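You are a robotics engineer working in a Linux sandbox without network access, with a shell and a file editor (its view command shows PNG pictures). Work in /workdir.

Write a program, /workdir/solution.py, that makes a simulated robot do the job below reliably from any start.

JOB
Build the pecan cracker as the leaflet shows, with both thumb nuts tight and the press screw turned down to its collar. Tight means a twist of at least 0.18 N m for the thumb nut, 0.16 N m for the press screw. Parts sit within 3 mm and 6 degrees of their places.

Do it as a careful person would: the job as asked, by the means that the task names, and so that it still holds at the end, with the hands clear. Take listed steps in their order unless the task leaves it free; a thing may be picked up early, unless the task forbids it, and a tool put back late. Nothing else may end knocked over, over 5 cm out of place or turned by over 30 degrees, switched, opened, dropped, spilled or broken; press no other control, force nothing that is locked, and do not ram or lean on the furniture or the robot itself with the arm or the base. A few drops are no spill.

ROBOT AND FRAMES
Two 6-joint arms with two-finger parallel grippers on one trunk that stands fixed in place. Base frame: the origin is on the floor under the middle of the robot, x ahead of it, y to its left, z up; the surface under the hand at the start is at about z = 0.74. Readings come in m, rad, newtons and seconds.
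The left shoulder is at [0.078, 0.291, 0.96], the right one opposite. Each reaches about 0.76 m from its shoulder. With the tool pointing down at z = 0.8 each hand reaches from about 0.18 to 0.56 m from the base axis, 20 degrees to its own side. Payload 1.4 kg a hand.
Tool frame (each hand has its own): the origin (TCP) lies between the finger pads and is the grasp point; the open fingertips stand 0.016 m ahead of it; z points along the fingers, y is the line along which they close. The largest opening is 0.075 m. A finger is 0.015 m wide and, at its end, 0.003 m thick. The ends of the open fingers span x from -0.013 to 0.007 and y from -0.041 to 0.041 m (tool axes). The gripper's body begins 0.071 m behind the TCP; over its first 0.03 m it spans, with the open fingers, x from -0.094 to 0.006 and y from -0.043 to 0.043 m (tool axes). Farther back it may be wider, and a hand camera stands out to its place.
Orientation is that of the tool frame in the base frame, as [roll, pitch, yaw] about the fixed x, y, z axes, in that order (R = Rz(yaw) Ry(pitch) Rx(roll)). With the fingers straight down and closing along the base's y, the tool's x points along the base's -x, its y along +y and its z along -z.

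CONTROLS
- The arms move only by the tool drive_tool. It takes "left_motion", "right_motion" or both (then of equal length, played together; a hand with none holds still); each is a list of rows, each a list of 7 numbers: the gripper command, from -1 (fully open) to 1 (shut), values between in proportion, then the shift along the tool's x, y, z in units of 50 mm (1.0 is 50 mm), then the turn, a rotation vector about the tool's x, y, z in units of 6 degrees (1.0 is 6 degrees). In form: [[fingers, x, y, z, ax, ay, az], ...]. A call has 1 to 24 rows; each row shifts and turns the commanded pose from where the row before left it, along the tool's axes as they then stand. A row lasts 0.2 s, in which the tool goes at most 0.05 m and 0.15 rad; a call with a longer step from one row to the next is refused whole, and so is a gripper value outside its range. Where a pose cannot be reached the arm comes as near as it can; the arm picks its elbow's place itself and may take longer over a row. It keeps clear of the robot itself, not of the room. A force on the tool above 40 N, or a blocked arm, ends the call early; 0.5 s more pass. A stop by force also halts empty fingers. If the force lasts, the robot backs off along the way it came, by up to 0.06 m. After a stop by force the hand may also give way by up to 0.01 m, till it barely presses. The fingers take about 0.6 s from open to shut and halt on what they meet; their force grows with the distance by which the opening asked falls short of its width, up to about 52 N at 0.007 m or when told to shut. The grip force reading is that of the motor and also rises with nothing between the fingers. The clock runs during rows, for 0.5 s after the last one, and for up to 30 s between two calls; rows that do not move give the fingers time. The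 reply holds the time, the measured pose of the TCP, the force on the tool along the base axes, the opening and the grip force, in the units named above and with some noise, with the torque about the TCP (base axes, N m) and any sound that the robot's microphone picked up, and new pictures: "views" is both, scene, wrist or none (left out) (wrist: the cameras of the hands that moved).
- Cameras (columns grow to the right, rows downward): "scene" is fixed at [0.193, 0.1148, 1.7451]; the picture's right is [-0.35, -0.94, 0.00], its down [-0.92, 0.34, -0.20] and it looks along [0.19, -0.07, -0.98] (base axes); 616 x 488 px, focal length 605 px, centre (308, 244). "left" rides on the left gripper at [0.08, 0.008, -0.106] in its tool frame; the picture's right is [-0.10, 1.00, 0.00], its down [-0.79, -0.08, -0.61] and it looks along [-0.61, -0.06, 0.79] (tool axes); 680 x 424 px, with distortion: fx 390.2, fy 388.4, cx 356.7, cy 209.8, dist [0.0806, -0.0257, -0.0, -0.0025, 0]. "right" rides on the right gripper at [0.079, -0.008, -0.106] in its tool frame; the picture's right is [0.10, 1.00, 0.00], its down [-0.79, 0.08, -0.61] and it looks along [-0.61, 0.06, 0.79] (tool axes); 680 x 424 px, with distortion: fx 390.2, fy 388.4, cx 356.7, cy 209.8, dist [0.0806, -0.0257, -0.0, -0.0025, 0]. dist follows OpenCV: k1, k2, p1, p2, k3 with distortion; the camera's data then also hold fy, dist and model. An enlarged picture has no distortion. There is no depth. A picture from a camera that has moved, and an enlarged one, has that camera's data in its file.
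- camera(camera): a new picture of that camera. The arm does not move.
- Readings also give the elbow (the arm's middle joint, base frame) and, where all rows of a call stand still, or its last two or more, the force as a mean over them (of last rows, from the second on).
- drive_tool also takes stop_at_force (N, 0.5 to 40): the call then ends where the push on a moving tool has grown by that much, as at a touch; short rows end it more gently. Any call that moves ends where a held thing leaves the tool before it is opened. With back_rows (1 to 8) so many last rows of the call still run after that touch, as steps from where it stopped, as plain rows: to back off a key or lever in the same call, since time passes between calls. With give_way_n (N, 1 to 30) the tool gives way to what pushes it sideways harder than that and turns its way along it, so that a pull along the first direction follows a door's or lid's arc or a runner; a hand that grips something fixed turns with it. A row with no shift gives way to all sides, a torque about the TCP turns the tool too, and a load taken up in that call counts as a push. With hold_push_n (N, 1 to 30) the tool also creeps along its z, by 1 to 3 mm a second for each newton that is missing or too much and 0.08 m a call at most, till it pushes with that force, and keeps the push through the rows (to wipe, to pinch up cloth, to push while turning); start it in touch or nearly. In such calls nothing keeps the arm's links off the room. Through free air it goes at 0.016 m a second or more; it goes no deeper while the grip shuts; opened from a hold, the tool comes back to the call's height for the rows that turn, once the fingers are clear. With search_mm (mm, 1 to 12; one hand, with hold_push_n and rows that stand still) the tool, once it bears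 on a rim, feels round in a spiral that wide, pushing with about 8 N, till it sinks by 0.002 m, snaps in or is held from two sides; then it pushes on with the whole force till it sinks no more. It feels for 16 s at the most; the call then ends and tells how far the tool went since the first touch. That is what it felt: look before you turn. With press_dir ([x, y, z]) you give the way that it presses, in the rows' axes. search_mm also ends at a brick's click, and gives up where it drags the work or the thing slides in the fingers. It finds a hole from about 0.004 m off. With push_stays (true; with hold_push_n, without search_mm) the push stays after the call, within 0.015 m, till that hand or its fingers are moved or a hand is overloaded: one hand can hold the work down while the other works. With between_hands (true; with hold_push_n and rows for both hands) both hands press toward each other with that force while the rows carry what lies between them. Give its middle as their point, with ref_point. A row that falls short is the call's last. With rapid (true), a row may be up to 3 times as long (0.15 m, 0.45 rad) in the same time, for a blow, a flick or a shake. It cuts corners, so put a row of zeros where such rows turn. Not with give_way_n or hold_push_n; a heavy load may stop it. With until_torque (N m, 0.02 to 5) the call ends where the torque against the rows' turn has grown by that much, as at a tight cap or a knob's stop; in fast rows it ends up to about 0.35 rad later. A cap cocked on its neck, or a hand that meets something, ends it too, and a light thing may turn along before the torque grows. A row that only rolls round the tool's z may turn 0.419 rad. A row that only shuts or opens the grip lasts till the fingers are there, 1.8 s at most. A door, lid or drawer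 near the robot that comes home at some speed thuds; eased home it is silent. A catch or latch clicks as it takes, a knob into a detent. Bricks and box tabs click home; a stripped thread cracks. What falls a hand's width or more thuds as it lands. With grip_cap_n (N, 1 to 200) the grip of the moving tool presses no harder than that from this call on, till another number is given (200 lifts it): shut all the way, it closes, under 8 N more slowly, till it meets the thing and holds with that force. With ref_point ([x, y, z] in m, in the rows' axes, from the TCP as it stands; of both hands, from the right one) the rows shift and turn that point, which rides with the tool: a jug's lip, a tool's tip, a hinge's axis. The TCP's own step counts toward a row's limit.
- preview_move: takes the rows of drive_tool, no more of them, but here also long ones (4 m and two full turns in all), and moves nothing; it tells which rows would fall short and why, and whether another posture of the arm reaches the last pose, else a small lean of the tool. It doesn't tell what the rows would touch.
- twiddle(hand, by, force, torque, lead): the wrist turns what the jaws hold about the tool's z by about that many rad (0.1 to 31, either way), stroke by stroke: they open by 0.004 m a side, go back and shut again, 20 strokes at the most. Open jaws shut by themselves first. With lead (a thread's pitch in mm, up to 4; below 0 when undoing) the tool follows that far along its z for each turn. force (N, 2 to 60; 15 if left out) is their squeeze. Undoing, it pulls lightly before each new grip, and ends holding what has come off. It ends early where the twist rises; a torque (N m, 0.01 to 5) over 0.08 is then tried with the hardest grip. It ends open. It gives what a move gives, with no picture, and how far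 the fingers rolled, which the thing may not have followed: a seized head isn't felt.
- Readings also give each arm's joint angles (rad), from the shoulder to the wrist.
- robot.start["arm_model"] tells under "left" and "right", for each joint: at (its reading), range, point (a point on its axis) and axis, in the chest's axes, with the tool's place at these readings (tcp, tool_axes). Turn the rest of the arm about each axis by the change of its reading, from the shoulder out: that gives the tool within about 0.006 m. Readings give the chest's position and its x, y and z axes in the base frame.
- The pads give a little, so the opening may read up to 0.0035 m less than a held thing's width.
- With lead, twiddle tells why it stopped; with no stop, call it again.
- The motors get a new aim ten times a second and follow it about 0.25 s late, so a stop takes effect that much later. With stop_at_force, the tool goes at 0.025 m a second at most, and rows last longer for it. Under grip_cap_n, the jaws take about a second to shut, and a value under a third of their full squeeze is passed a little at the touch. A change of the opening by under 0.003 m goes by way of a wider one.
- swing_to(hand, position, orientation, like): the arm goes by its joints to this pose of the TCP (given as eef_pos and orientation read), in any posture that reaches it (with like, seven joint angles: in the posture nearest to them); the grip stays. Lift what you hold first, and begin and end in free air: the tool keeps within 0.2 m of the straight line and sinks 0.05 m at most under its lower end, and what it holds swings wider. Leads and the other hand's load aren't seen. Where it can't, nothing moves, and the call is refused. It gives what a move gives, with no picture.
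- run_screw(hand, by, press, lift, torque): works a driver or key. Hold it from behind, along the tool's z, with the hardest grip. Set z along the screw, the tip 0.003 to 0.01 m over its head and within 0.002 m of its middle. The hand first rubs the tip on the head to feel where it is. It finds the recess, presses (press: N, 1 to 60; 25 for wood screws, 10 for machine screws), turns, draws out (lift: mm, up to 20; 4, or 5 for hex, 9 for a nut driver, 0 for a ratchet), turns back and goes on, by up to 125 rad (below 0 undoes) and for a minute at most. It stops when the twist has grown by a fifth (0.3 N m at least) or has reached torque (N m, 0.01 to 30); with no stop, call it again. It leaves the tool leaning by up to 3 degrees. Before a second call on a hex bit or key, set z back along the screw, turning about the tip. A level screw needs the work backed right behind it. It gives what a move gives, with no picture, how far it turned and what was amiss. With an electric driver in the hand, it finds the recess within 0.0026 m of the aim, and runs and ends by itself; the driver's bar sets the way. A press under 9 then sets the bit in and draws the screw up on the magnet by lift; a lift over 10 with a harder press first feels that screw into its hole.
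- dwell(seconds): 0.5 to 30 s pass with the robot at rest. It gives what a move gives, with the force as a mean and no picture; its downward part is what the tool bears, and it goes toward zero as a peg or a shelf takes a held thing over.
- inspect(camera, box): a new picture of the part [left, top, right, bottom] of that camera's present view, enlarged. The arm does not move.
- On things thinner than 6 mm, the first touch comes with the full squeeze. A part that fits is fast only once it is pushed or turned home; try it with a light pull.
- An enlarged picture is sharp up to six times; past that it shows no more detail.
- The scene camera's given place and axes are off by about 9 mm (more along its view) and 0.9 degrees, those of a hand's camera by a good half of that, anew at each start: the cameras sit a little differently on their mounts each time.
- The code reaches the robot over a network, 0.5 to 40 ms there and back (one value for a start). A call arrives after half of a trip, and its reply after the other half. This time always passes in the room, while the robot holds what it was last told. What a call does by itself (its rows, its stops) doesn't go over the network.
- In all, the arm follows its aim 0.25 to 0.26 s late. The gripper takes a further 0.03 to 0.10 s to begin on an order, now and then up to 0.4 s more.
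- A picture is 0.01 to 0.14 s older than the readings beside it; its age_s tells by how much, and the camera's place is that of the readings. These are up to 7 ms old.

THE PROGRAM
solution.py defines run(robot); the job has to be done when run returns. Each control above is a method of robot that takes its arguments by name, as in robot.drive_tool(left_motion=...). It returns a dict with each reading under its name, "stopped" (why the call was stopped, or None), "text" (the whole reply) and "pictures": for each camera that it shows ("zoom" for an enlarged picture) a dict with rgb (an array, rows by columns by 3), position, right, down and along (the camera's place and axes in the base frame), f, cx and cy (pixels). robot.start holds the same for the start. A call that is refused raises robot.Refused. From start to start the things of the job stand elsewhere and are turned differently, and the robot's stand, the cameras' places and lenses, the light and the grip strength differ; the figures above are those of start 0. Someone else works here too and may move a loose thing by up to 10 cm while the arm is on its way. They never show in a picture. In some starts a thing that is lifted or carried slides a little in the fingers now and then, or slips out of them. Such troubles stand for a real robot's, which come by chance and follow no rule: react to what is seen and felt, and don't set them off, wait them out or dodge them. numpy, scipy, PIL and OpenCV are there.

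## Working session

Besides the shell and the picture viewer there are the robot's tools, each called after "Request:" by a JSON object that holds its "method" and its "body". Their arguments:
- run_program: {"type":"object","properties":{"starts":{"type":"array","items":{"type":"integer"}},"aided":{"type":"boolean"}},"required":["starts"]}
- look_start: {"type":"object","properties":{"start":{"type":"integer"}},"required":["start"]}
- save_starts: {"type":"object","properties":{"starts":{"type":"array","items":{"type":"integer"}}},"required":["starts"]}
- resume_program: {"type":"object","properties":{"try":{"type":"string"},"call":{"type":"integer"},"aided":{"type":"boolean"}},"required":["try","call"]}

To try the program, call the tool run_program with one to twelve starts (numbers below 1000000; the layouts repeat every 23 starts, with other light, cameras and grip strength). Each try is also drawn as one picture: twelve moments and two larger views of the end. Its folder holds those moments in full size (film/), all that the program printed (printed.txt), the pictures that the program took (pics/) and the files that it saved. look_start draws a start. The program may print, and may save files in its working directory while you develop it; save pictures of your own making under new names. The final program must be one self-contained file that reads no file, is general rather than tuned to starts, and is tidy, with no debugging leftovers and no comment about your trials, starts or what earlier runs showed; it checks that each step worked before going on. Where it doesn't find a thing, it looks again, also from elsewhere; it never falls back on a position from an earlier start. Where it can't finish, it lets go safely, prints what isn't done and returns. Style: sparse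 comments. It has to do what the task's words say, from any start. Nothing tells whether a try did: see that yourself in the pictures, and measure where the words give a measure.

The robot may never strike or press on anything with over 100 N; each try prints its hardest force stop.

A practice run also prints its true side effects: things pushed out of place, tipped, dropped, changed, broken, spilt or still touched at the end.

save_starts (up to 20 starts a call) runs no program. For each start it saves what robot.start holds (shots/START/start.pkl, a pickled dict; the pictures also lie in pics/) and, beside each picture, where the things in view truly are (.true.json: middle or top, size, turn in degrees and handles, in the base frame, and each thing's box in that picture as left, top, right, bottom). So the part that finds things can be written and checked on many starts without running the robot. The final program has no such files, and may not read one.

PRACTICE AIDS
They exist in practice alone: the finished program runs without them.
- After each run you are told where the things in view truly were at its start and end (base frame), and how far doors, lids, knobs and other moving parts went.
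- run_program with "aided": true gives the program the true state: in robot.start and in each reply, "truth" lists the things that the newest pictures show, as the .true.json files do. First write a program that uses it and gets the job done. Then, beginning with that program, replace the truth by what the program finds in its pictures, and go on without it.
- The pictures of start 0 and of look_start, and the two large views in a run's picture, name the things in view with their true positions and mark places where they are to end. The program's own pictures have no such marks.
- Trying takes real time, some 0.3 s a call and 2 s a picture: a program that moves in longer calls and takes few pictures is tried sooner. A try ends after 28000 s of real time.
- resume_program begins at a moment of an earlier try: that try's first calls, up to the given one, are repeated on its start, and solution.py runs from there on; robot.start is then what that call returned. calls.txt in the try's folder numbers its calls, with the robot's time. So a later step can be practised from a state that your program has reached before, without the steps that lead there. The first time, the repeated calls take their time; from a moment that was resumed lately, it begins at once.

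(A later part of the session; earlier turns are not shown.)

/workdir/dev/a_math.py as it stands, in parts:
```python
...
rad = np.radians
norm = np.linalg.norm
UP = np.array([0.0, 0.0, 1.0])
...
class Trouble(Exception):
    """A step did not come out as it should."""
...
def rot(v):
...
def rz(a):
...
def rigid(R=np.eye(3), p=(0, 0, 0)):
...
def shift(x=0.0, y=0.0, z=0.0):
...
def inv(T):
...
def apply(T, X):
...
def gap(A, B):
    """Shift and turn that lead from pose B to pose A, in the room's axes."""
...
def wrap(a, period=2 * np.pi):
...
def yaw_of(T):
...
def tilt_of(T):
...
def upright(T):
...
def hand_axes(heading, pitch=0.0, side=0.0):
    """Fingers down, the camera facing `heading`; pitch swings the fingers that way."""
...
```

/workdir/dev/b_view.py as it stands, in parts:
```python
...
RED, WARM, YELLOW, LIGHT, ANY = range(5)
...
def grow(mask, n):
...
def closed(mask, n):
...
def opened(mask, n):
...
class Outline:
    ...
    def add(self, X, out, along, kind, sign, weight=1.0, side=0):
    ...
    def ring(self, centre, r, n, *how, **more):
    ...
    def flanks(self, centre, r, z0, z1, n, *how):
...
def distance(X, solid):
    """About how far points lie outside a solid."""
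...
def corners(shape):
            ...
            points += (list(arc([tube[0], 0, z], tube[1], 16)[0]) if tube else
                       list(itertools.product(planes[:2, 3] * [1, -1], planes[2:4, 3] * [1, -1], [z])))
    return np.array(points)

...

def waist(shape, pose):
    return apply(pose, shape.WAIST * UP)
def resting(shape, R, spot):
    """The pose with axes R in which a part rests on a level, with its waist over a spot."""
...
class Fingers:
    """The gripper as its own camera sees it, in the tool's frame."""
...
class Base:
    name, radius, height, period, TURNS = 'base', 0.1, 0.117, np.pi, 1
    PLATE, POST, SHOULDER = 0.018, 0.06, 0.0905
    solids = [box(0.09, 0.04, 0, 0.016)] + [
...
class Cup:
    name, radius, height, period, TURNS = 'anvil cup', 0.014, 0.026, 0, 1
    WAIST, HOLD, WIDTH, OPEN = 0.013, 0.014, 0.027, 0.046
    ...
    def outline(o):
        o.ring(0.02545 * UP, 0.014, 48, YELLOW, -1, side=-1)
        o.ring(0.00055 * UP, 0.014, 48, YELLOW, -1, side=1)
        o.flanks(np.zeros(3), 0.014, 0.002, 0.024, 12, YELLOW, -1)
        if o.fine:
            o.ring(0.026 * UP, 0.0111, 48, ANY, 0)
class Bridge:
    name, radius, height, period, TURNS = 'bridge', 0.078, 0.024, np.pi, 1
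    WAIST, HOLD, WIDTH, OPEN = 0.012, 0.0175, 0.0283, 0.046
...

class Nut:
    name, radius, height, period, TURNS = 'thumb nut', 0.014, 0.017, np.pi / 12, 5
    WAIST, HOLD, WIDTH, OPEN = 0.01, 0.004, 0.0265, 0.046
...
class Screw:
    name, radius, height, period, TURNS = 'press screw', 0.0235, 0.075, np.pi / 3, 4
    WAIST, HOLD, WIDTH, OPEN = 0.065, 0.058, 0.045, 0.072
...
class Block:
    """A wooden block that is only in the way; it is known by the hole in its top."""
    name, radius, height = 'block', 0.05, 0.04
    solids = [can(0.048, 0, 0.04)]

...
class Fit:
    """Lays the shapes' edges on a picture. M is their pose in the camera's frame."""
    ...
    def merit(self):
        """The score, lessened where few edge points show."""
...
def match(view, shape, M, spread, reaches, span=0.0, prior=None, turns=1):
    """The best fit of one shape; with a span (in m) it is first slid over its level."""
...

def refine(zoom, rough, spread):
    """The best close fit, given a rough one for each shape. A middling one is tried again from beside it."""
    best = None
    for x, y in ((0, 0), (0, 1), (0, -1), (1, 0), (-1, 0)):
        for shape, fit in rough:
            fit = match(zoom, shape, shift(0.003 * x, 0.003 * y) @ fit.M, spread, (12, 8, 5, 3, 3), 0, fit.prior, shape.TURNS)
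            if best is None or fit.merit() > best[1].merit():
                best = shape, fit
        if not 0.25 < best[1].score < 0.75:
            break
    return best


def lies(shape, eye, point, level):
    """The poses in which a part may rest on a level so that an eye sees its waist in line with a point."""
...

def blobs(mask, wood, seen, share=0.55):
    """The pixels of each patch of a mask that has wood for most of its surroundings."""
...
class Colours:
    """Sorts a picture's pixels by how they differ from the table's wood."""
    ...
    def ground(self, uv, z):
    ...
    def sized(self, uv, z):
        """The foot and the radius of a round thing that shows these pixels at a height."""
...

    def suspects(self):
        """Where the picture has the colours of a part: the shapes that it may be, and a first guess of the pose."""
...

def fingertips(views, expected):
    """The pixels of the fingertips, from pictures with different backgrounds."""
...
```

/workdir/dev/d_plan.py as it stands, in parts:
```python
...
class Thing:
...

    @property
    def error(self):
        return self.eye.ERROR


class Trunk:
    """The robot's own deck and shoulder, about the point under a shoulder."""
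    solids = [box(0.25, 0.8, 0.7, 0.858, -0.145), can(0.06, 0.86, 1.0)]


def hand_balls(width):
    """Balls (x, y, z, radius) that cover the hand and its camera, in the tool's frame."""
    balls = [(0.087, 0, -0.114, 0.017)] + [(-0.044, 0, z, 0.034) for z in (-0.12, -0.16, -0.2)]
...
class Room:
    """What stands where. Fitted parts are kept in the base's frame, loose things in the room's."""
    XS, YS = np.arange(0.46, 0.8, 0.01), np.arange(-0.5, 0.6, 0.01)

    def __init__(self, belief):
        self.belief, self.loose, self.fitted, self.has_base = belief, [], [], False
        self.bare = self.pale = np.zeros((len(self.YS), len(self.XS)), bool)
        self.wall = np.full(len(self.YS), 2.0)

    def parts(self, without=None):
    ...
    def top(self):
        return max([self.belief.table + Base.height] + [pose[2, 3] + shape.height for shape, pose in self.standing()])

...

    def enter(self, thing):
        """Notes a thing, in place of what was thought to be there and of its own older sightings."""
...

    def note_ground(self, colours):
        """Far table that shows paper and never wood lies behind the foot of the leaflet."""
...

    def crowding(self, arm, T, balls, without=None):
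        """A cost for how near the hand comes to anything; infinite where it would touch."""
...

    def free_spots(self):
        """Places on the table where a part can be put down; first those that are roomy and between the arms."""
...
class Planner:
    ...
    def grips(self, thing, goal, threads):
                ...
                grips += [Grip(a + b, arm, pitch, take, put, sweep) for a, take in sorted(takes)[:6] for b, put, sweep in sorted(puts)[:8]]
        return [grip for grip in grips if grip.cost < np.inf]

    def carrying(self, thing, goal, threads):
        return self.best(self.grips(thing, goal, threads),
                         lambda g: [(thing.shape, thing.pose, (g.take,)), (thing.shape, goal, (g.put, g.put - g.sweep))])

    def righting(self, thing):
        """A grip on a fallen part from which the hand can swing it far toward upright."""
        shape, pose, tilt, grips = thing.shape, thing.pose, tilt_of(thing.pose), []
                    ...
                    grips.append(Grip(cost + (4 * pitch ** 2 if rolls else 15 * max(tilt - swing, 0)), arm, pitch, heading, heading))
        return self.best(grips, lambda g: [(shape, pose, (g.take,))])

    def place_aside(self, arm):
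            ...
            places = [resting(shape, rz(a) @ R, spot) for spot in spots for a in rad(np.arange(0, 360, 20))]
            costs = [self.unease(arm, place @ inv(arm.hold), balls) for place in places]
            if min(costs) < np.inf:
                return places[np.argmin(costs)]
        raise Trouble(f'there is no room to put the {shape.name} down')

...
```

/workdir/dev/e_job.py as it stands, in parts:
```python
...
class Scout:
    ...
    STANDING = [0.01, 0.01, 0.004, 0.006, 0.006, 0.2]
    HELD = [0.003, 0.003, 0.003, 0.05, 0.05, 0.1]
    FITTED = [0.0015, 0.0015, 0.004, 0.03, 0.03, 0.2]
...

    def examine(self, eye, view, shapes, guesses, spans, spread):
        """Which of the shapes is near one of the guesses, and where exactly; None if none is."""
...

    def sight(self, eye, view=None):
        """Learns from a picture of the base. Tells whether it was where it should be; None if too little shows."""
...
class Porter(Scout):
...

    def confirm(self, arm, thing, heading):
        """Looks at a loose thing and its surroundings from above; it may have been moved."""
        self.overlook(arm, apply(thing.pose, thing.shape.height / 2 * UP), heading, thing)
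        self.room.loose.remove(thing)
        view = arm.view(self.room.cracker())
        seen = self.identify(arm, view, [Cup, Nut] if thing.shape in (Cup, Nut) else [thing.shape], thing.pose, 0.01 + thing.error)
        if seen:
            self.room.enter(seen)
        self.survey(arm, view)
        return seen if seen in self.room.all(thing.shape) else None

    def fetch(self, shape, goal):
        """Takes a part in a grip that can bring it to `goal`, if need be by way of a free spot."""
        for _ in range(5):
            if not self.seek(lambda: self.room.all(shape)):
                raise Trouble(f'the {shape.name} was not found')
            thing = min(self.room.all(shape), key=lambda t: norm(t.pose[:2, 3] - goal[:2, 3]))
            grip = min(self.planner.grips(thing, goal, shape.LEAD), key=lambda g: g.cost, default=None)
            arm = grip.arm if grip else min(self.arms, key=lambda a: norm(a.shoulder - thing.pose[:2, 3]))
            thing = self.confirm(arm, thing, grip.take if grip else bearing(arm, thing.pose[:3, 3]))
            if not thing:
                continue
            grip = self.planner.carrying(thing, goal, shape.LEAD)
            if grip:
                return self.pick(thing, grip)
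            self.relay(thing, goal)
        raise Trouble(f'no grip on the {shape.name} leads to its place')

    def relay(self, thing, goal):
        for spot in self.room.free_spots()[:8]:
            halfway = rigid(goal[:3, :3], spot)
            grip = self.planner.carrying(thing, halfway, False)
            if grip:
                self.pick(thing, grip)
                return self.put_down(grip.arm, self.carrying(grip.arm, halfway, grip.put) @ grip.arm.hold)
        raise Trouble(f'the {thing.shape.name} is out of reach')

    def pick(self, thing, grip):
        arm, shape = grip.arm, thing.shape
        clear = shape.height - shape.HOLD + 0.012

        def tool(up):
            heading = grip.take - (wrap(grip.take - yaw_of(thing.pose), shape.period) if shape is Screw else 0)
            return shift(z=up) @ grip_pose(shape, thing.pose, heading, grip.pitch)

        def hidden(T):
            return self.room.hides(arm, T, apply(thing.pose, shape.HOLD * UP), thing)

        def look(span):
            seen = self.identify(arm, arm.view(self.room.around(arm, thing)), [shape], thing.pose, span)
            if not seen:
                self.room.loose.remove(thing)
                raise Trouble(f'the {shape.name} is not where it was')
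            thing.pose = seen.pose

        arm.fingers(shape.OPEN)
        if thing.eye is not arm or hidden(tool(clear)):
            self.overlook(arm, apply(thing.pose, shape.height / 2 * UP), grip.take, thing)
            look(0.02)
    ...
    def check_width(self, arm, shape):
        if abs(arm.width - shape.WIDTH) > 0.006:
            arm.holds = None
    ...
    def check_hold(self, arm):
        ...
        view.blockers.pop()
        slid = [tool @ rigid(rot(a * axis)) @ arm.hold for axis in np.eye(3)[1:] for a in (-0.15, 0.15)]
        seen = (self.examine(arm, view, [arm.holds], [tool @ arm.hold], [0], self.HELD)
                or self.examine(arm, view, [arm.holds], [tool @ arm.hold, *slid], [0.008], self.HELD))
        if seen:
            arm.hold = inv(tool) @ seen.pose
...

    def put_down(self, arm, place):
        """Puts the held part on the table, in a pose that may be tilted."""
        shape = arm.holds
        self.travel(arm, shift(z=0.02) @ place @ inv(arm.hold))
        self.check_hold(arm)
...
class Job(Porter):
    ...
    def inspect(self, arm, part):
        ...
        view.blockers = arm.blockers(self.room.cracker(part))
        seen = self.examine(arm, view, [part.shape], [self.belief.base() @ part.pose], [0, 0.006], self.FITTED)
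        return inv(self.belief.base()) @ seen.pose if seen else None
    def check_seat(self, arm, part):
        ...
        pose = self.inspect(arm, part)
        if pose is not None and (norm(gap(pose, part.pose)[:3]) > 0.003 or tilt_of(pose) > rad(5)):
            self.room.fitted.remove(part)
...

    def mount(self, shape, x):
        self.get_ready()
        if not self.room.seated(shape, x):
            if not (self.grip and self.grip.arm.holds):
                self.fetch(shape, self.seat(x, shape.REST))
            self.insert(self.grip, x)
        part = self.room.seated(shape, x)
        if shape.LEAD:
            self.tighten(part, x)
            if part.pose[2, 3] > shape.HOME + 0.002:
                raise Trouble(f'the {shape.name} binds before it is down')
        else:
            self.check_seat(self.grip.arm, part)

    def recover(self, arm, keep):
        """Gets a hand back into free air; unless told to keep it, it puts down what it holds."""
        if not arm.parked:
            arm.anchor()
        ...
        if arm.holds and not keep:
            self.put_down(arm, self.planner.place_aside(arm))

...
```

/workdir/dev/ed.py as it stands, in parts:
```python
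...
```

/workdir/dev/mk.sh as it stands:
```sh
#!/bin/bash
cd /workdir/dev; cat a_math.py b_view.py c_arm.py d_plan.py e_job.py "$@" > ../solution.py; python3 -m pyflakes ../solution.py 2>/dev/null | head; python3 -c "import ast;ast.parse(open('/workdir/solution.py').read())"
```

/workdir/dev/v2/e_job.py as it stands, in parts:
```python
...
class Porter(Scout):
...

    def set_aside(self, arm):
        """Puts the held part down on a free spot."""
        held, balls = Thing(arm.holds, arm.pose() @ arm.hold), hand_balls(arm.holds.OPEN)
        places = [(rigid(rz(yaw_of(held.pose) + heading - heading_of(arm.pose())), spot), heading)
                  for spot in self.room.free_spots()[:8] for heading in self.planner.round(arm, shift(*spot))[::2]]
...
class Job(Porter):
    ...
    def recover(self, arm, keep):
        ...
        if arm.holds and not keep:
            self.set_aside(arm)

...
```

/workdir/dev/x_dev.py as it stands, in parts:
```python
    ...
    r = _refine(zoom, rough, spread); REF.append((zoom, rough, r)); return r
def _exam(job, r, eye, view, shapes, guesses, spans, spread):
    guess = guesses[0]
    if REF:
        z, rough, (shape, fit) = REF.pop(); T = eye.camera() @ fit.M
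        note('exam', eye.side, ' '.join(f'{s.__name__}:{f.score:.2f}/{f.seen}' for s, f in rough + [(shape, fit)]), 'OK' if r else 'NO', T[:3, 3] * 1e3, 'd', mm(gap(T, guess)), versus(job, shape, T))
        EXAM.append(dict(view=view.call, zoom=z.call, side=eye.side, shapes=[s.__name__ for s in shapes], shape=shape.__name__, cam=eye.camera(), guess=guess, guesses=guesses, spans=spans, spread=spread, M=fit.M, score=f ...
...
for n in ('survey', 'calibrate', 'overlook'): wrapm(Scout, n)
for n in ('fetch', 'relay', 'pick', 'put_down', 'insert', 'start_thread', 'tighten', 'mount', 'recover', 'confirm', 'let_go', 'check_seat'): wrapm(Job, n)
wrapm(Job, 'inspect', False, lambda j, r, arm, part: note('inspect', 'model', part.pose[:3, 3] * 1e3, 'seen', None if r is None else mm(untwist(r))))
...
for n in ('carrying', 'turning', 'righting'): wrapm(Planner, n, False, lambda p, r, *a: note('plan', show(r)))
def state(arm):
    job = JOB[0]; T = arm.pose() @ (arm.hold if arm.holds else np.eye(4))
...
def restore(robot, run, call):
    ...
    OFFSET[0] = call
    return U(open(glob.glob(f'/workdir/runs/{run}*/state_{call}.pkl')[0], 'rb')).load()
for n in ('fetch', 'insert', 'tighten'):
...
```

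View /tmp/m.png

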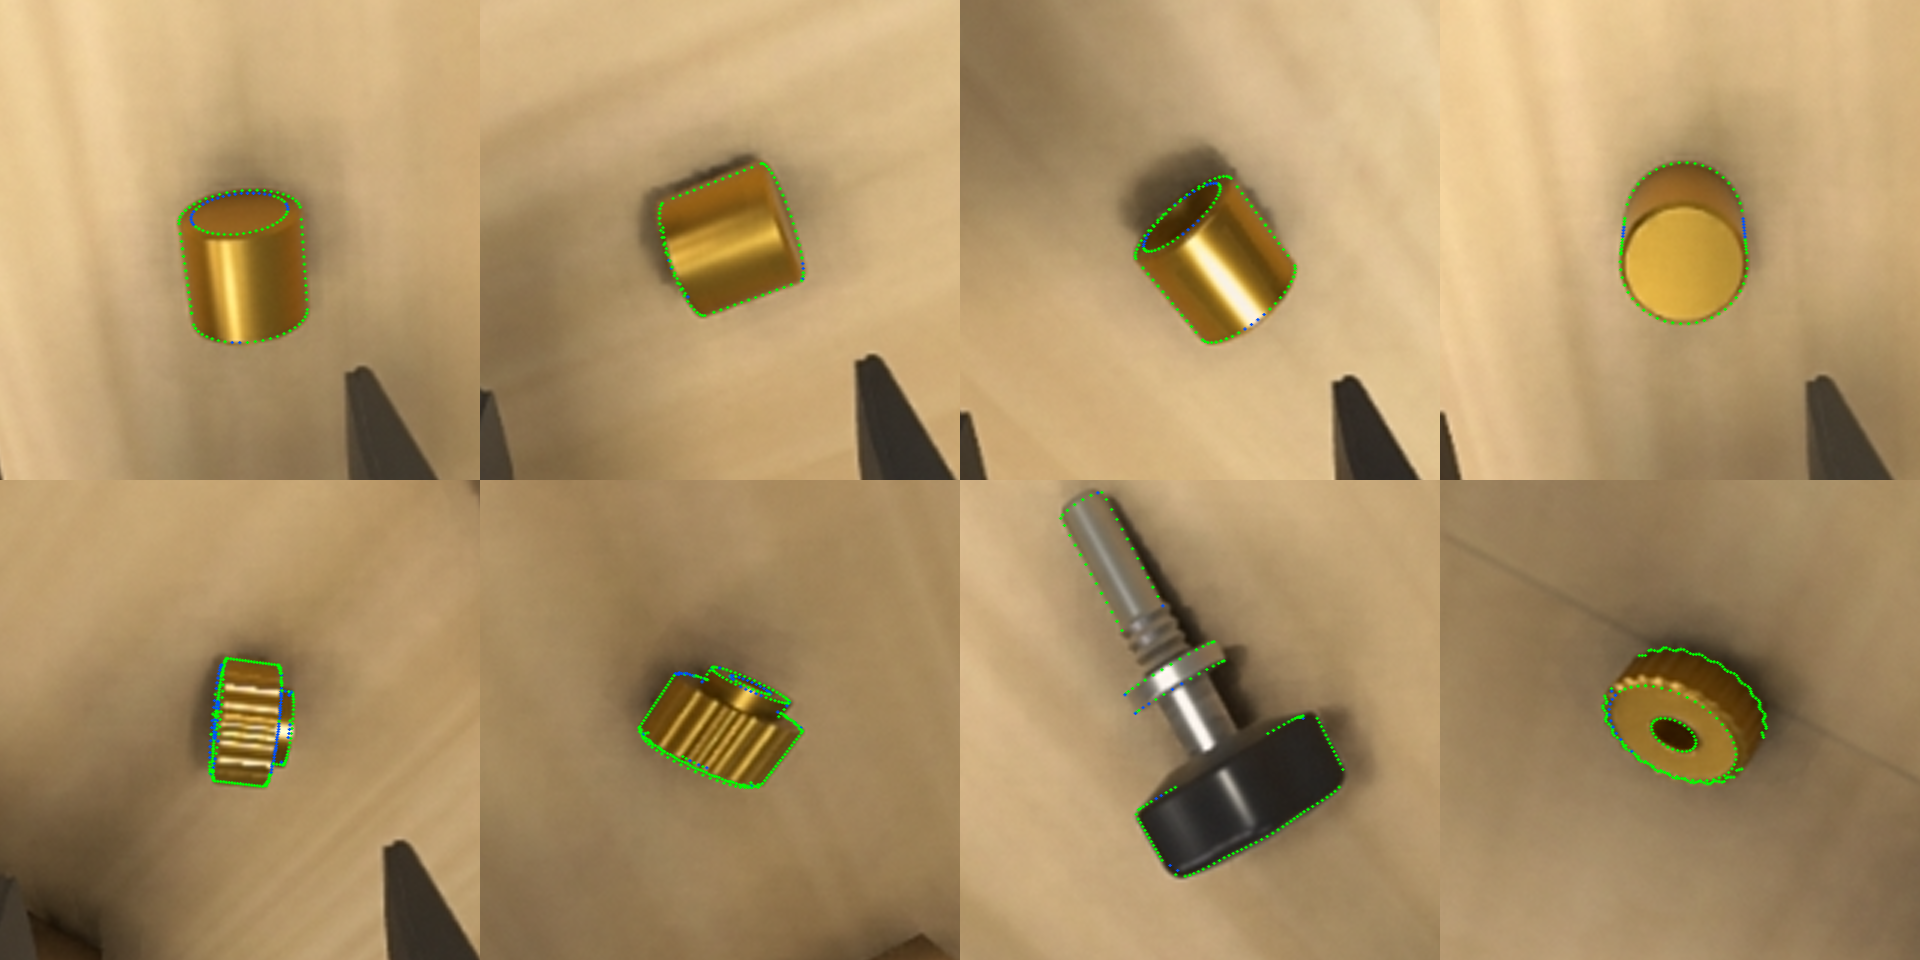

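```bash
cd /workdir/dev; python3 - <<'E'
from ed import *
f='b_view.py'
sub(f,"'base', 0.1, 0.117, np.pi, 1","'base', 0.1, 0.117, np.pi, (1, 1)")
sub(f,"'anvil cup', 0.014, 0.026, 0, 1","'anvil cup', 0.014, 0.026, 0, (1, 1)")
sub(f,"'bridge', 0.078, 0.024, np.pi, 1","'bridge', 0.078, 0.024, np.pi, (1, 1)")
sub(f,"np.pi / 12, 5","np.pi / 12, (1, 5)")
sub(f,"np.pi / 3, 4","np.pi / 3, (2, 4)")
sub(f,'''        o.ring(0.02545 * UP, 0.014, 48, YELLOW, -1, side=-1)
        o.ring(0.00055 * UP, 0.014, 48, YELLOW, -1, side=1)
        o.flanks(np.zeros(3), 0.014, 0.002, 0.024, 12, YELLOW, -1)
''','''        rounding = 0.0009 * (1 - math.tan(math.atan2(norm(o.eye[:2]), abs(o.eye[2])) / 2)) + 0.00003
        o.ring((0.026 - rounding) * UP, 0.014, 48, YELLOW, -1, side=-1)
        o.ring(rounding * UP, 0.014, 48, YELLOW, -1, side=1)
        o.flanks(np.zeros(3), 0.014, 0.002, 0.024, 12, YELLOW, -1)
''')
sub(f,"list(itertools.product(planes[:2, 3] * [1, -1], planes[2:4, 3] * [1, -1], [z])))","list(itertools.product(np.linspace(planes[0, 3], -planes[1, 3], 7), planes[2:4, 3] * [1, -1], [z])))")
sub(f,'''class Nut:
''','''class Bush:
    solids = Bridge.solids[1:]


class Nut:
''')
between(f,'def refine(','def lies(','''def refine(zoom, rough, spread):
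    """The best close fit, given some rough ones. A middling one is tried again from beside it."""
    best = {}
    for x, y in ((0, 0), (0, 1), (0, -1), (1, 0), (-1, 0)):
        for shape, fit in rough:
            fit = match(zoom, shape, shift(0.003 * x, 0.003 * y) @ fit.M, spread, (12, 8, 5, 3, 3), 0, fit.prior, shape.TURNS[1])
            best[shape] = max(fit, best.get(shape, fit), key=Fit.evidence)
        shape = max(best, key=lambda s: best[s].merit())
        if not 0.25 < best[shape].score < 0.75:
            break
    return shape, best[shape]


''')
between(f,'def lies(','def blobs(','''def in_line(eye, point, z):
    return eye + (point - eye) * (z - eye[2]) / (point[2] - eye[2])


def lies(shape, kinds, eye, point, level):
    """The poses in which a part may rest on a level so that an eye sees its waist in line with a point."""
    for tilt, ways in kinds:
        for way in np.arange(ways) * 2 * np.pi / ways:
            pose = resting(shape, rz(way) @ rot([rad(tilt), 0, 0]), level * UP)
            yield shift(*in_line(eye, point, waist(shape, pose)[2]) - waist(shape, pose)) @ pose


''')
between(f,'    def suspects(self):','def fingertips(','''    def suspects(self, strays=()):
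        """Where the picture has the colours of a part: the shapes that it may be, and a first guess of the pose.
        Strays may also lie on the cracker."""
        found = []
        for uv in blobs(closed(self.paint | self.brass, 9), self.wood, self.seen):
            if self.sized(uv, 0.016)[1] > 0.022 and self.paint[uv[:, 1], uv[:, 0]].mean() > 0.4:
                middle, sides, angle = cv2.minAreaRect(self.ground(uv[::3], 0.016)[:, :2].astype(np.float32))
                yaw = rad(angle) + np.pi / 2 * (sides[1] > sides[0])
                found.append(([Base] if min(sides) > 0.065 else [Bridge], rigid(rz(yaw), (*middle, self.table))))
        plain = self.wood & ~grow(self.paint | self.brass | self.dark & ~self.pit, 5)
        for mask, shapes, z, least, most in (
                (closed(self.brass, 5), [Cup, Nut] + [Bridge] * (Bridge in strays), 0.011, 0.0095, 0.022),
                (opened(closed(self.dark, 5), 7), [Screw], 0.066, 0.012, 0.03),
                (self.pit, [Block], 0.04, 0.0038, 0.0068)):
            around, share, length = (plain, 0.95, 0.85) if Block in shapes else (self.wood, 0.55, 1.25)
            if set(shapes) & set(strays):
                around, least, most = self.wood | self.paint, 0.75 * least, 1.6 * most
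            for uv in blobs(mask, around, self.seen, share):
                place, radius = self.sized(uv, z)
                if least < radius < most and norm(uv - uv.mean(0), axis=1).max() < length * math.sqrt(len(uv)):
                    found.append((shapes, shift(*place)))
        return [(shapes, T) for shapes, T in found if 0.16 < T[0, 3] < 0.78 and abs(T[1, 3]) < 0.58]


''')

f='d_plan.py'
sub(f,'''    @property
    def error(self):
        return self.eye.ERROR
''','''    @property
    def error(self):
        return self.eye.ERROR

    @property
    def middle(self):
        return waist(self.shape, self.pose)

    @property
    def stands(self):
        return tilt_of(self.pose) < 0.1
''')
sub(f,'''        self.belief, self.loose, self.fitted, self.has_base = belief, [], [], False
''','''        self.belief, self.loose, self.fitted, self.has_base = belief, [], [], False
        self.strays = set()
''')
sub(f,'''    """What stands where. Fitted parts are kept in the base's frame, loose things in the room's."""''','''    """What stands where. Fitted parts are kept in the base's frame, loose things in the room's.
    Strays are shapes that may have fallen, and so may lie anywhere and anyhow."""''')
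sub(f,"[pose[2, 3] + shape.height for shape, pose in self.standing()])","[highest(*thing) for thing in self.standing()])")
between(f,'    def enter(self','    def note_ground(','''    def missing(self, shape):
        return (2 if shape is Nut else 1) - sum(t.shape is shape for t in self.fitted) - (shape is Base and self.has_base)

    def enter(self, thing):
        """Notes a thing, in place of what was thought to be there and of its own older sightings."""
        def apart(other):
            return norm(other.pose[:2, 3] - thing.pose[:2, 3])
        self.loose = [t for t in self.loose if apart(t) > 0.015 + t.error]
        same = self.all(thing.shape)
        if same and len(same) >= self.missing(thing.shape):
            self.loose.remove(min(same, key=apart))
        self.loose.append(thing)

    def explains(self, shapes, guess, eye):
        """Whether a suspect is just a thing that is known as well or better, or a piece of one."""
        lens, point = eye.camera()[:3, 3], waist(shapes[0], guess)
        for t in self.loose:
            apart = norm(in_line(lens, point, t.middle[2]) - t.middle)
            if t.shape in shapes and t.error <= eye.ERROR and apart < 0.6 * t.shape.radius + eye.ERROR / 2:
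                return True
        wide = [(t.shape, t.pose) for t in self.all(Bridge) if shapes != [Bridge]]
        wide += [(Base, self.belief.base())] * (self.has_base and not self.strays & set(shapes))
        return any(distance(apply(inv(pose), [guess[:3, 3]]) * [1, 1, 0], shape.solids[0])[0] < 0 for shape, pose in wide)

    def guesses(self, shape, lens, point):
        """The poses that a stray may have if it is seen in line with a point."""
        def over_base(z):
            X = apply(inv(self.belief.base()), [in_line(lens, point, self.belief.table + z + shape.WAIST)])
            return distance(X * [1, 1, 0], Base.solids[0])[0] < 0.03
        return [(shape, pose) for z in {0, Base.PLATE, shape.REST} if not z or over_base(z)
                for pose in lies(shape, shape.LIES, lens, point, self.belief.table + z)]

''')
between(f,'    def crowding(self','    def free_spots(','''    def nearness(self, arm, X, radii=0, without=None):
        """A cost for how near some balls come to anything; infinite where they would touch."""
        cost = 0.0
        for shape, pose in self.around(arm, without):
            if shape is Trunk or norm(pose[:2, 3] - X[:, :2].mean(0)) < 0.2 + shape.radius:
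                P = apply(inv(pose), X)
                for solid in shape.solids:
                    free = np.min(distance(P, solid) - radii)
                    if free < 0.001:
                        return np.inf
                    cost += (0.018 / (free + 0.005)) ** 2
        face = np.interp(X[:, 1], self.YS, self.wall) + 0.36 * (X[:, 2] - self.belief.table)
        return cost + min(max(np.max(X[:, 0] + radii - face) + 0.02, 0) / 0.012, 3) ** 2

    def crowding(self, arm, T, balls, without=None):
        """A cost for a pose of the hand."""
        X = apply(T, balls[:, :3])
        if np.min(X[:, 2] - balls[:, 3] + 0.05 * balls[:, 2]) < self.belief.table + 0.002:
            return np.inf
        return self.nearness(arm, X, balls[:, 3], without) + 2.0 * self.hides(arm, T, T[:3, 3], without)

''')
sub(f,'''            costs = [self.unease(arm, place @ inv(arm.hold), balls) for place in places]
''','''            costs = [self.unease(arm, place @ inv(arm.hold), balls) for place in places]
            costs = [cost + 3 * self.room.nearness(arm, apply(place, corners(shape))) if cost < np.inf else cost
                     for cost, place in zip(costs, places)]
''')
sub('b_view.py','''def waist(''','''def highest(shape, pose):
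    return apply(pose, corners(shape))[:, 2].max()


def waist(''')
sub('b_view.py',"    name, radius, height = 'block', 0.05, 0.04\n","    name, radius, WAIST = 'block', 0.05, 0.04\n")
sub('b_view.py',"    PLATE, POST, SHOULDER = 0.018, 0.06, 0.0905","    WAIST, PLATE, POST, SHOULDER = 0.016, 0.018, 0.06, 0.0905")

f='e_job.py'
sub(f,"    HELD = [","    FALLEN = [0.005, 0.005, 0.005, 0.2, 0.2, 0.2]\n    HELD = [")
between(f,'    def examine(self','    def sight(self','''    def examine(self, eye, view, guesses, spans, spread):
        """Which of the guessed shapes is about at its guessed pose, and where exactly; None if none is."""
        camera, fits = eye.camera(), {}
        for (shape, guess), span in itertools.product(guesses, spans):
            fit = match(view, shape, inv(camera) @ guess, spread, (8, 6, 4, 3, 2), span, None, shape.TURNS[0])
            fits.setdefault(shape, []).append(fit)
        rough = [(shape, fit) for shape, tried in fits.items()
                 for fit in sorted(tried, key=Fit.evidence, reverse=True)[:5 if len(tried) > 9 else 1]]
        shape, fit = max(rough, key=lambda r: r[1].merit())
        if fit.merit() > (0.45 if len(guesses) > 9 else 0.2):
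            shape, fit = refine(eye.zoom(view, shape, fit.M), rough, spread)
            if fit.merit() > self.GOOD:
                return Thing(shape, camera @ fit.M, eye)
        return None

    def identify(self, eye, view, shapes, guess, span, strays=()):
        """Finds a loose thing near a guess; for strays the guess only tells where to look."""
        lens, point = eye.camera()[:3, 3], waist(shapes[0], guess)
        guesses = [g for shape in shapes for g in (self.room.guesses(shape, lens, point) if shape in strays else [(shape, guess)])]
        thing = self.examine(eye, view, guesses, [span], self.FALLEN if len(guesses) > 9 or tilt_of(guess) > 0.1 else self.STANDING)
        if thing and thing.stands:
            thing.pose = shift(*thing.middle) @ rigid(rz(yaw_of(thing.pose)), -thing.shape.WAIST * UP)
        return thing

    def survey(self, eye, view=None):
        """Notes all that a camera sees."""
        room, view = self.room, view or eye.view()
        view.blockers = eye.blockers([(Bush if shape is Bridge else shape, pose) for shape, pose in room.parts()])
        colours = Colours(view, eye.camera(), self.belief.table)
        view.blockers = eye.blockers(room.cracker())
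        room.note_ground(colours)
        for shapes, guess in colours.suspects(room.strays):
            shapes = [shape for shape in shapes if room.missing(shape)]
            if not shapes or room.explains(shapes, guess, eye):
                continue
            thing = Thing(Block, guess, eye) if Block in shapes else self.identify(eye, view, shapes, guess, 0.012, room.strays)
            if thing and thing.shape is Base:
                self.belief.place_base(thing.pose)
                room.has_base = bool(self.sight(eye))
            elif thing:
                room.enter(thing)

    def seek(self, found):
        """Looks from one place after another until `found` holds."""
        arms = [arm for arm in self.arms if arm.holds] or self.arms
        if not found():
            for arm in self.arms:
                self.park(arm)
            self.survey(self.rig.scene)
        for arm, turn in itertools.product(arms * (self.room.has_base and bool(self.room.strays)), (0, -1.3, 1.3)):
            if not found():
                point = apply(self.belief.base(), 0.06 * UP)
                self.overlook(arm, point, bearing(arm, point) + turn)
                self.survey(arm)
        for arm, (x, y, z, heading, pitch) in itertools.product(arms, self.TOUR):
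            if not found():
                side = np.sign(arm.shoulder[1])
                self.travel(arm, rigid(hand_axes(side * heading, pitch), (x, side * y, z)))
                self.survey(arm)
        return found()

''')
between(f,'    def confirm(self','    def pick(self','''    def confirm(self, arm, thing, heading):
        """Looks at a loose thing and its surroundings from above; it may have been moved."""
        room = self.room
        self.overlook(arm, thing.middle, heading, thing)
        room.loose.remove(thing)
        view = arm.view(room.cracker())
        shapes = [Cup, Nut] if thing.shape in (Cup, Nut) and room.missing(Cup) else [thing.shape]
        seen = self.identify(arm, view, shapes, thing.pose, 0.01 + thing.error, room.strays)
        if seen:
            room.enter(seen)
        self.survey(arm, view)
        return seen if seen in room.all(thing.shape) else None

    def fetch(self, shape, goal):
        """Takes a part in a grip that can bring it to `goal`, if need be after moving and righting it.
        Returns the grip, or None if the part is there already."""
        for _ in range(8):
            if not self.seek(lambda: self.room.all(shape)):
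                self.room.strays.add(shape)
                raise Trouble(f'the {shape.name} was not found')
            thing = min(self.room.all(shape), key=lambda t: norm(t.pose[:2, 3] - goal[:2, 3]))
            grips = self.planner.grips(thing, goal, shape.LEAD) if thing.stands else self.planner.rightings(thing)
            grip = min(grips, key=lambda g: g.cost, default=None)
            arm = grip.arm if grip else min(self.arms, key=lambda a: norm(a.shoulder - thing.pose[:2, 3]))
            thing = self.confirm(arm, thing, grip.take if grip else bearing(arm, thing.pose[:3, 3]))
            if thing and thing.stands and norm(gap(thing.pose, goal)[:3] * [1, 1, 0.5]) < 0.003 and (
                    shape is not Bridge or abs(wrap(yaw_of(inv(goal) @ thing.pose), np.pi)) < 0.04):
                return self.room.loose.remove(thing)
            grip = thing and thing.stands and self.planner.carrying(thing, goal, shape.LEAD)
            if grip:
                self.pick(thing, grip)
                return grip
            if thing:
                self.pick(thing, self.planner.righting(thing))
                self.set_aside(self.grip.arm)
        raise Trouble(f'no grip on the {shape.name} leads to its place')

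''')
between(f,'    def pick(self','        arm.fingers(shape.OPEN)\n','''    def pick(self, thing, grip):
        arm, shape = grip.arm, thing.shape

        def tool(up):
            flats = wrap(grip.take - yaw_of(thing.pose), shape.period) if shape is Screw and thing.stands else 0
            return shift(z=up) @ grip_pose(shape, thing.pose, grip.take - flats, grip.pitch)

        def hidden(T):
            return self.room.hides(arm, T, thing.middle, thing)

        def look(span):
            seen = self.identify(arm, arm.view(self.room.around(arm, thing)), [shape], thing.pose, span)
            if not seen:
                self.room.loose.remove(thing)
                raise Trouble(f'the {shape.name} is not where it was')
            thing.pose = seen.pose

        clear = highest(shape, thing.pose) - tool(0)[2, 3] + Fingers.END + 0.013
''')
sub(f,"self.overlook(arm, apply(thing.pose, shape.height / 2 * UP), grip.take, thing)","self.overlook(arm, thing.middle, grip.take, thing)")
sub(f,'''        self.room.loose.remove(thing)
        arm.holds, arm.hold''','''        self.room.loose.remove(thing)
        self.room.strays.add(shape)
        arm.holds, arm.hold''')
sub(f,"if abs(arm.width - shape.WIDTH) > 0.006:","if not 0.68 * shape.WIDTH < arm.width < shape.WIDTH + 0.006:")
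sub(f,'''        slid = [tool @ rigid(rot(a * axis)) @ arm.hold for axis in np.eye(3)[1:] for a in (-0.15, 0.15)]
        seen = (self.examine(arm, view, [arm.holds], [tool @ arm.hold], [0], self.HELD)
                or self.examine(arm, view, [arm.holds], [tool @ arm.hold, *slid], [0.008], self.HELD))
''','''        slid = [(arm.holds, tool @ rigid(rot(turn)) @ arm.hold)
                for turn in 0.15 * np.array([(0, 0, 0), (0, 1, 0), (0, -1, 0), (0, 0, 1), (0, 0, -1)])]
        seen = self.examine(arm, view, slid[:1], [0], self.HELD) or self.examine(arm, view, slid, [0.008], self.HELD)
''')
sub(f,'''    def put_down(self, arm, place):
        """Puts the held part on the table, in a pose that may be tilted."""
        shape = arm.holds
''','''    def set_aside(self, arm):
        """Puts the held part down on a free spot, as near upright as may be."""
        shape, place = arm.holds, self.planner.place_aside(arm)
''')
sub(f,"self.put_down(arm, self.planner.place_aside(arm))","self.set_aside(arm)")
sub(f,"self.examine(arm, view, [part.shape], [self.belief.base() @ part.pose], [0, 0.006], self.FITTED)","self.examine(arm, view, [(part.shape, self.belief.base() @ part.pose)], [0, 0.006], self.FITTED)")
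sub(f,"if pose is not None and (norm(gap(pose, part.pose)[:3]) > 0.003 or tilt_of(pose) > rad(5)):","if pose is not None and (norm(pose[:2, 3]) > 0.003 or pose[2, 3] > part.pose[2, 3] + 0.004 or tilt_of(pose) > rad(5)):")
between(f,'    def mount(self','    def recover(','''    def mount(self, shape, x):
        self.get_ready()
        if not self.room.seated(shape, x):
            if self.grip and self.grip.arm.holds or self.fetch(shape, self.seat(x, shape.REST)):
                self.insert(self.grip, x)
                if not shape.LEAD:
                    self.check_seat(self.grip.arm, self.room.seated(shape, x))
            else:
                self.room.fitted.append(Thing(shape, shift(x, 0, shape.REST)))
        self.room.strays.clear()
        if shape.LEAD:
            part = self.room.seated(shape, x)
            self.tighten(part, x)
            if part.pose[2, 3] > shape.HOME + 0.002:
                raise Trouble(f'the {shape.name} binds before it is down')

''')
f='d_plan.py'
sub(f,'''    def righting(self, thing):
        """A grip on a fallen part from which the hand can swing it far toward upright."""''','''    def rightings(self, thing):
        """Grips on a fallen part; good ones let the hand swing it far toward upright."""''')
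sub(f,'''        return self.best(grips, lambda g: [(shape, pose, (g.take,))])
''','''        return [grip for grip in grips if grip.cost < np.inf]

    def righting(self, thing):
        grip = self.best(self.rightings(thing), lambda g: [(thing.shape, thing.pose, (g.take,))])
        if not grip:
            raise Trouble(f'the {thing.shape.name} is out of reach')
        return grip
''')
f='x_dev.py'
sub(f,"def _exam(job, r, eye, view, shapes, guesses, spans, spread):\n    guess = guesses[0]\n","def _exam(job, r, eye, view, guesses, spans, spread):\n    guess = guesses[0][1]; shapes = [g[0] for g in guesses]; guesses = [(s.__name__, T) for s, T in guesses]\n")
sub(f,"'OK' if r else 'NO', T[:3, 3] * 1e3, 'd', mm(gap(T, guess)),","'OK' if r else 'NO', T[:3, 3] * 1e3, *(('ax', T[:3, 2], len(guesses)) if len(guesses) > 9 else ('d', mm(gap(T, guess)))),")
sub(f,"'relay', 'pick', 'put_down', ","'pick', 'set_aside', ")
sub(f,"    return U(open(glob.glob(f'/workdir/runs/{run}*/state_{call}.pkl')[0], 'rb')).load()","    job = JOB[0] = U(open(glob.glob(f'/workdir/runs/{run}*/state_{call}.pkl')[0], 'rb')).load()\n    job.room.__dict__.setdefault('strays', set())\n    return job")
sub(f,"def state(arm):","wrapm(Planner, 'place_aside', False, lambda p, r, a: note('place', show(r), f'tilt {np.degrees(tilt_of(r)):.0f}'))\ndef state(arm):")
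E
./mk.sh x_dev.py; grep -n "height" ?_*.py | grep -v "^x_\|^y_" | cut -c1-150 | head -40
```

```text
b_view.py:115:        """The silhouette of an upright prism with a wavy rim; its two ends have a height and a rounding."""
b_view.py:228:    name, radius, height, period, TURNS = 'base', 0.1, 0.117, np.pi, (1, 1)
b_view.py:240:            o.ring(c + Base.height * UP, 0.003, 14, WARM, 1, side=-1)
b_view.py:249:# For each loose part: WAIST is the height of its middle and HOLD that of the fingertips on it; WIDTH and OPEN are
b_view.py:250:# gripper openings; TOUCH, REST and HOME are its heights over the table when it first meets the cracker, when it has
b_view.py:254:    name, radius, height, period, TURNS = 'anvil cup', 0.014, 0.026, 0, (1, 1)
b_view.py:271:    name, radius, height, period, TURNS = 'bridge', 0.078, 0.024, np.pi, (1, 1)
b_view.py:295:    name, radius, height, period, TURNS = 'thumb nut', 0.014, 0.017, np.pi / 12, (1, 5)
b_view.py:314:    name, radius, height, period, TURNS = 'press screw', 0.0235, 0.075, np.pi / 3, (2, 4)
b_view.py:445:            centre = apply(start, shape.height / 2 * UP)
b_view.py:447:            slid = apply(slide(view, start, shapes, pixels, 2 + pixels // 50), shape.height / 2 * UP)
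b_view.py:526:        """The foot and the radius of a round thing that shows these pixels at a height."""
b_view_v1.py:187:    name, radius, height, period, TURNS = 'base', 0.1, 0.117, np.pi, 1
b_view_v1.py:199:            o.ring(c + Base.height * UP, 0.003, 14, WARM, 1, side=-1)
b_view_v1.py:208:# For each loose part: HOLD is the fingertips' height on it, WIDTH and OPEN are gripper openings; TOUCH, REST and
b_view_v1.py:209:# HOME are its heights over the table when it first meets the cracker, when it has slid on and when it is home.
b_view_v1.py:212:    name, radius, height, period, TURNS = 'anvil cup', 0.014, 0.026, 0, 1
b_view_v1.py:227:    name, radius, height, period, TURNS = 'bridge', 0.078, 0.024, np.pi, 1
b_view_v1.py:247:    name, radius, height, period, TURNS = 'thumb nut', 0.014, 0.017, np.pi / 12, 5
b_view_v1.py:261:    name, radius, height, period, TURNS = 'press screw', 0.0235, 0.075, np.pi / 3, 4
b_view_v1.py:278:    name, radius, height = 'block', 0.05, 0.04
b_view_v1.py:381:            centre = apply(start, shape.height / 2 * UP)
b_view_v1.py:383:            slid = apply(slide(view, start, shapes, pixels, 2 + pixels // 50), shape.height / 2 * UP)
b_view_v1.py:437:        """The foot and the radius of a round thing that shows these pixels at a height."""
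c_arm.py:105:        point, radius = apply(M, shape.height / 2 * UP), max(1.3 * shape.radius + 0.006, 0.65 * shape.height)
c_arm.py:293:        """Brings a point of the tool to its place, within a slack across, in height, in tilt and in turn."""
c_arm.py:294:        across, height, tilt, turn = slack
c_arm.py:301:            W /= np.array([across, across, height, tilt, tilt, turn])[:, None]
c_arm.py:318:    def hover(self, goal, height):
c_arm.py:321:        way *= height / way[2]
d_plan.py:70:        return max([self.belief.table + Base.height] + [highest(*thing) for thing in self.standing()])
d_plan.py:159:    """T lifted to a height and drawn in to a reach, leaning as little as need be."""
d_plan.py:169:def looking(arm, point, R, height):
d_plan.py:170:    """A pose with the given axes whose camera, `height` over a point, sees it below the fingertips."""
d_plan.py:172:    return rigid(R, point + ray * height / min(ray[2], -0.35) - R @ arm.lens()[:3, 3])
e_job.py:320:    def height(self, arm):
e_job.py:352:        if self.height(arm) < shape.TOUCH - 0.0015:
e_job.py:354:        if self.height(arm) > shape.REST + 0.002:
e_job.py:357:        if self.height(arm) > shape.REST + 0.002:
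e_job.py:371:        before = self.height(arm)
```

```bash
cd /workdir/dev; python3 - <<'E'
from ed import *
f='e_job.py'
between(f,'    def overlook(self','    def examine(self','''    def vantage(self, arm, point, heading, without=None):
        """A pose from which the hand's camera has a free view of a point, or None."""
        for turn, pitch in itertools.product((heading, bearing(arm, point), 0), rad([0, 10, -10, 20, -20, 30, 40])):
            R = hand_axes(turn, pitch)
            T = looking(arm, point, R, self.ceiling(arm) + (R @ arm.mount[:3, 3])[2] - point[2])
            if arm.solve(T) is not None and not self.room.hides(arm, T, point, without):
                return T
        return None

    def overlook(self, arm, point, heading, without=None):
        T = self.vantage(arm, point, heading, without)
        if T is None:
            raise Trouble(f'the {arm.side} hand finds no place to look from')
        self.travel(arm, T)

''')
between(f,'    def seek(self','    def sight(self','''    def stations(self, arms):
        """Poses to search from: round the cracker if a part may have fallen there, then all over the table."""
        point = apply(self.belief.base(), 0.06 * UP)
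        for arm, turn in itertools.product(arms, (0, -1.3, 1.3) if self.room.has_base and self.room.strays else ()):
            yield arm, self.vantage(arm, point, bearing(arm, point) + turn)
        for arm, (x, y, z, heading, pitch) in itertools.product(arms, self.TOUR):
            side = np.sign(arm.shoulder[1])
            yield arm, rigid(hand_axes(side * heading, pitch), (x, side * y, z))

    def seek(self, found):
        """Looks from one place after another until `found` holds."""
        if not found():
            for arm in self.arms:
                self.park(arm)
            self.survey(self.rig.scene)
        for arm, T in self.stations([arm for arm in self.arms if arm.holds] or self.arms):
            if found():
                break
            if T is not None:
                self.travel(arm, T)
                self.survey(arm)
        return found()

''')
E
cat > y_drop.py <<'E'

# drops on purpose, to practise the recovery
DROPS = {}
def drop(job, arm):
    note('DROP', arm.holds.__name__, (arm.pose() @ arm.hold)[:3, 3] * 1e3)
    arm.fingers(0.06); arm.fingers(0)
    job.check_width(arm, arm.holds)
_insert = Job.insert
def _ins(job, grip, x):
    arm, shape = grip.arm, grip.arm.holds
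    todo = DROPS.get((shape, round(x, 2)), [])
    if todo:
        kind, a, b = todo.pop(0)
        if kind == 'table':
            spot = job.room.free_spots()[0]
            job.travel(arm, raised(arm, rigid(hand_axes(bearing(arm, spot) + b, grip.pitch + rad(a)), spot), job.ceiling(arm)))
        else:
            job.approach(arm, x, grip.put); job.check_hold(arm)
            T = job.carrying(arm, job.seat(x, shape.TOUCH + b) @ shift(*a), grip.put)
            job.travel(arm, T); arm.settle(T, tries=3)
        drop(job, arm)
    return _insert(job, grip, x)
Job.insert = _ins
Job.tighten = lambda job, part, x: setattr(part, 'pose', shift(x, 0, part.shape.HOME))
E
cat > e16.py <<'E'
def run(robot):
    DROPS.update({(Cup, 0): [('table', -35, 0), ('seat', (0.004, 0.002), 0.02)],
                  (Bridge, 0): [('table', -20, 0.5)],
                  (Nut, -0.06): [('table', -40, 0), ('seat', (0.002, 0.004), 0.02)],
                  (Screw, 0): [('table', 0, 0)]})
    restore(robot, '025_start0', 69).build()
E
./mk.sh x_dev.py y_drop.py e16.py
```

```text
(no output)
```

Request:
{"method": "resume_program", "body": {"try": "025_start0", "call": 69, "aided": true}}

```text
start 0: the program ran to its end; ended at 632 s after 260 calls; force stops 0; side effects: none; picture: runs/027_start0/film.png
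truly, at the start (base frame, m): cracker base middle [0.471, 0.098, 0.798], turned -101.0 degrees; anvil cup middle [0.337, 0.141, 0.753], turned 105.0 degrees; cracker bridge middle [0.448, 0.326, 0.752], turned 106.0 degrees; thumb nut middle [0.237, -0.135, 0.748], turned -167.0 degrees; thumb nut middle [0.29, -0.171, 0.748], turned -50.0 degrees; press screw middle [0.28, -0.006, 0.777], turned 147.0 degrees; oak block middle [0.405, -0.19, 0.76], turned -90.0 degrees; cracker leaflet middle [0.709, 0.162, 0.873], turned -96.0 degrees
truly, at the end (base frame, m): cracker base middle [0.471, 0.098, 0.798], turned -101.0 degrees; anvil cup middle [0.466, -0.133, 0.753], turned -9.0 degrees; cracker bridge middle [0.448, 0.326, 0.752], turned 106.0 degrees; thumb nut middle [0.237, -0.135, 0.748], turned -167.0 degrees; thumb nut middle [0.29, -0.171, 0.748], turned -50.0 degrees; press screw middle [0.28, -0.006, 0.777], turned 147.0 degrees; oak block middle [0.405, -0.19, 0.76], turned -90.0 degrees
Setback: the anvil cup is not between the fingers
Setback: no grip on the anvil cup leads to its place
Setback: no grip on the anvil cup leads to its place
Setback: no grip on the anvil cup leads to its place
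Setback: no grip on the anvil cup leads to its place
Setback: no grip on the anvil cup leads to its place
Not done: the anvil cup in its ring, the bridge on the posts, the first thumb nut tight, the second thumb nut tight, the press screw down to its collar
```

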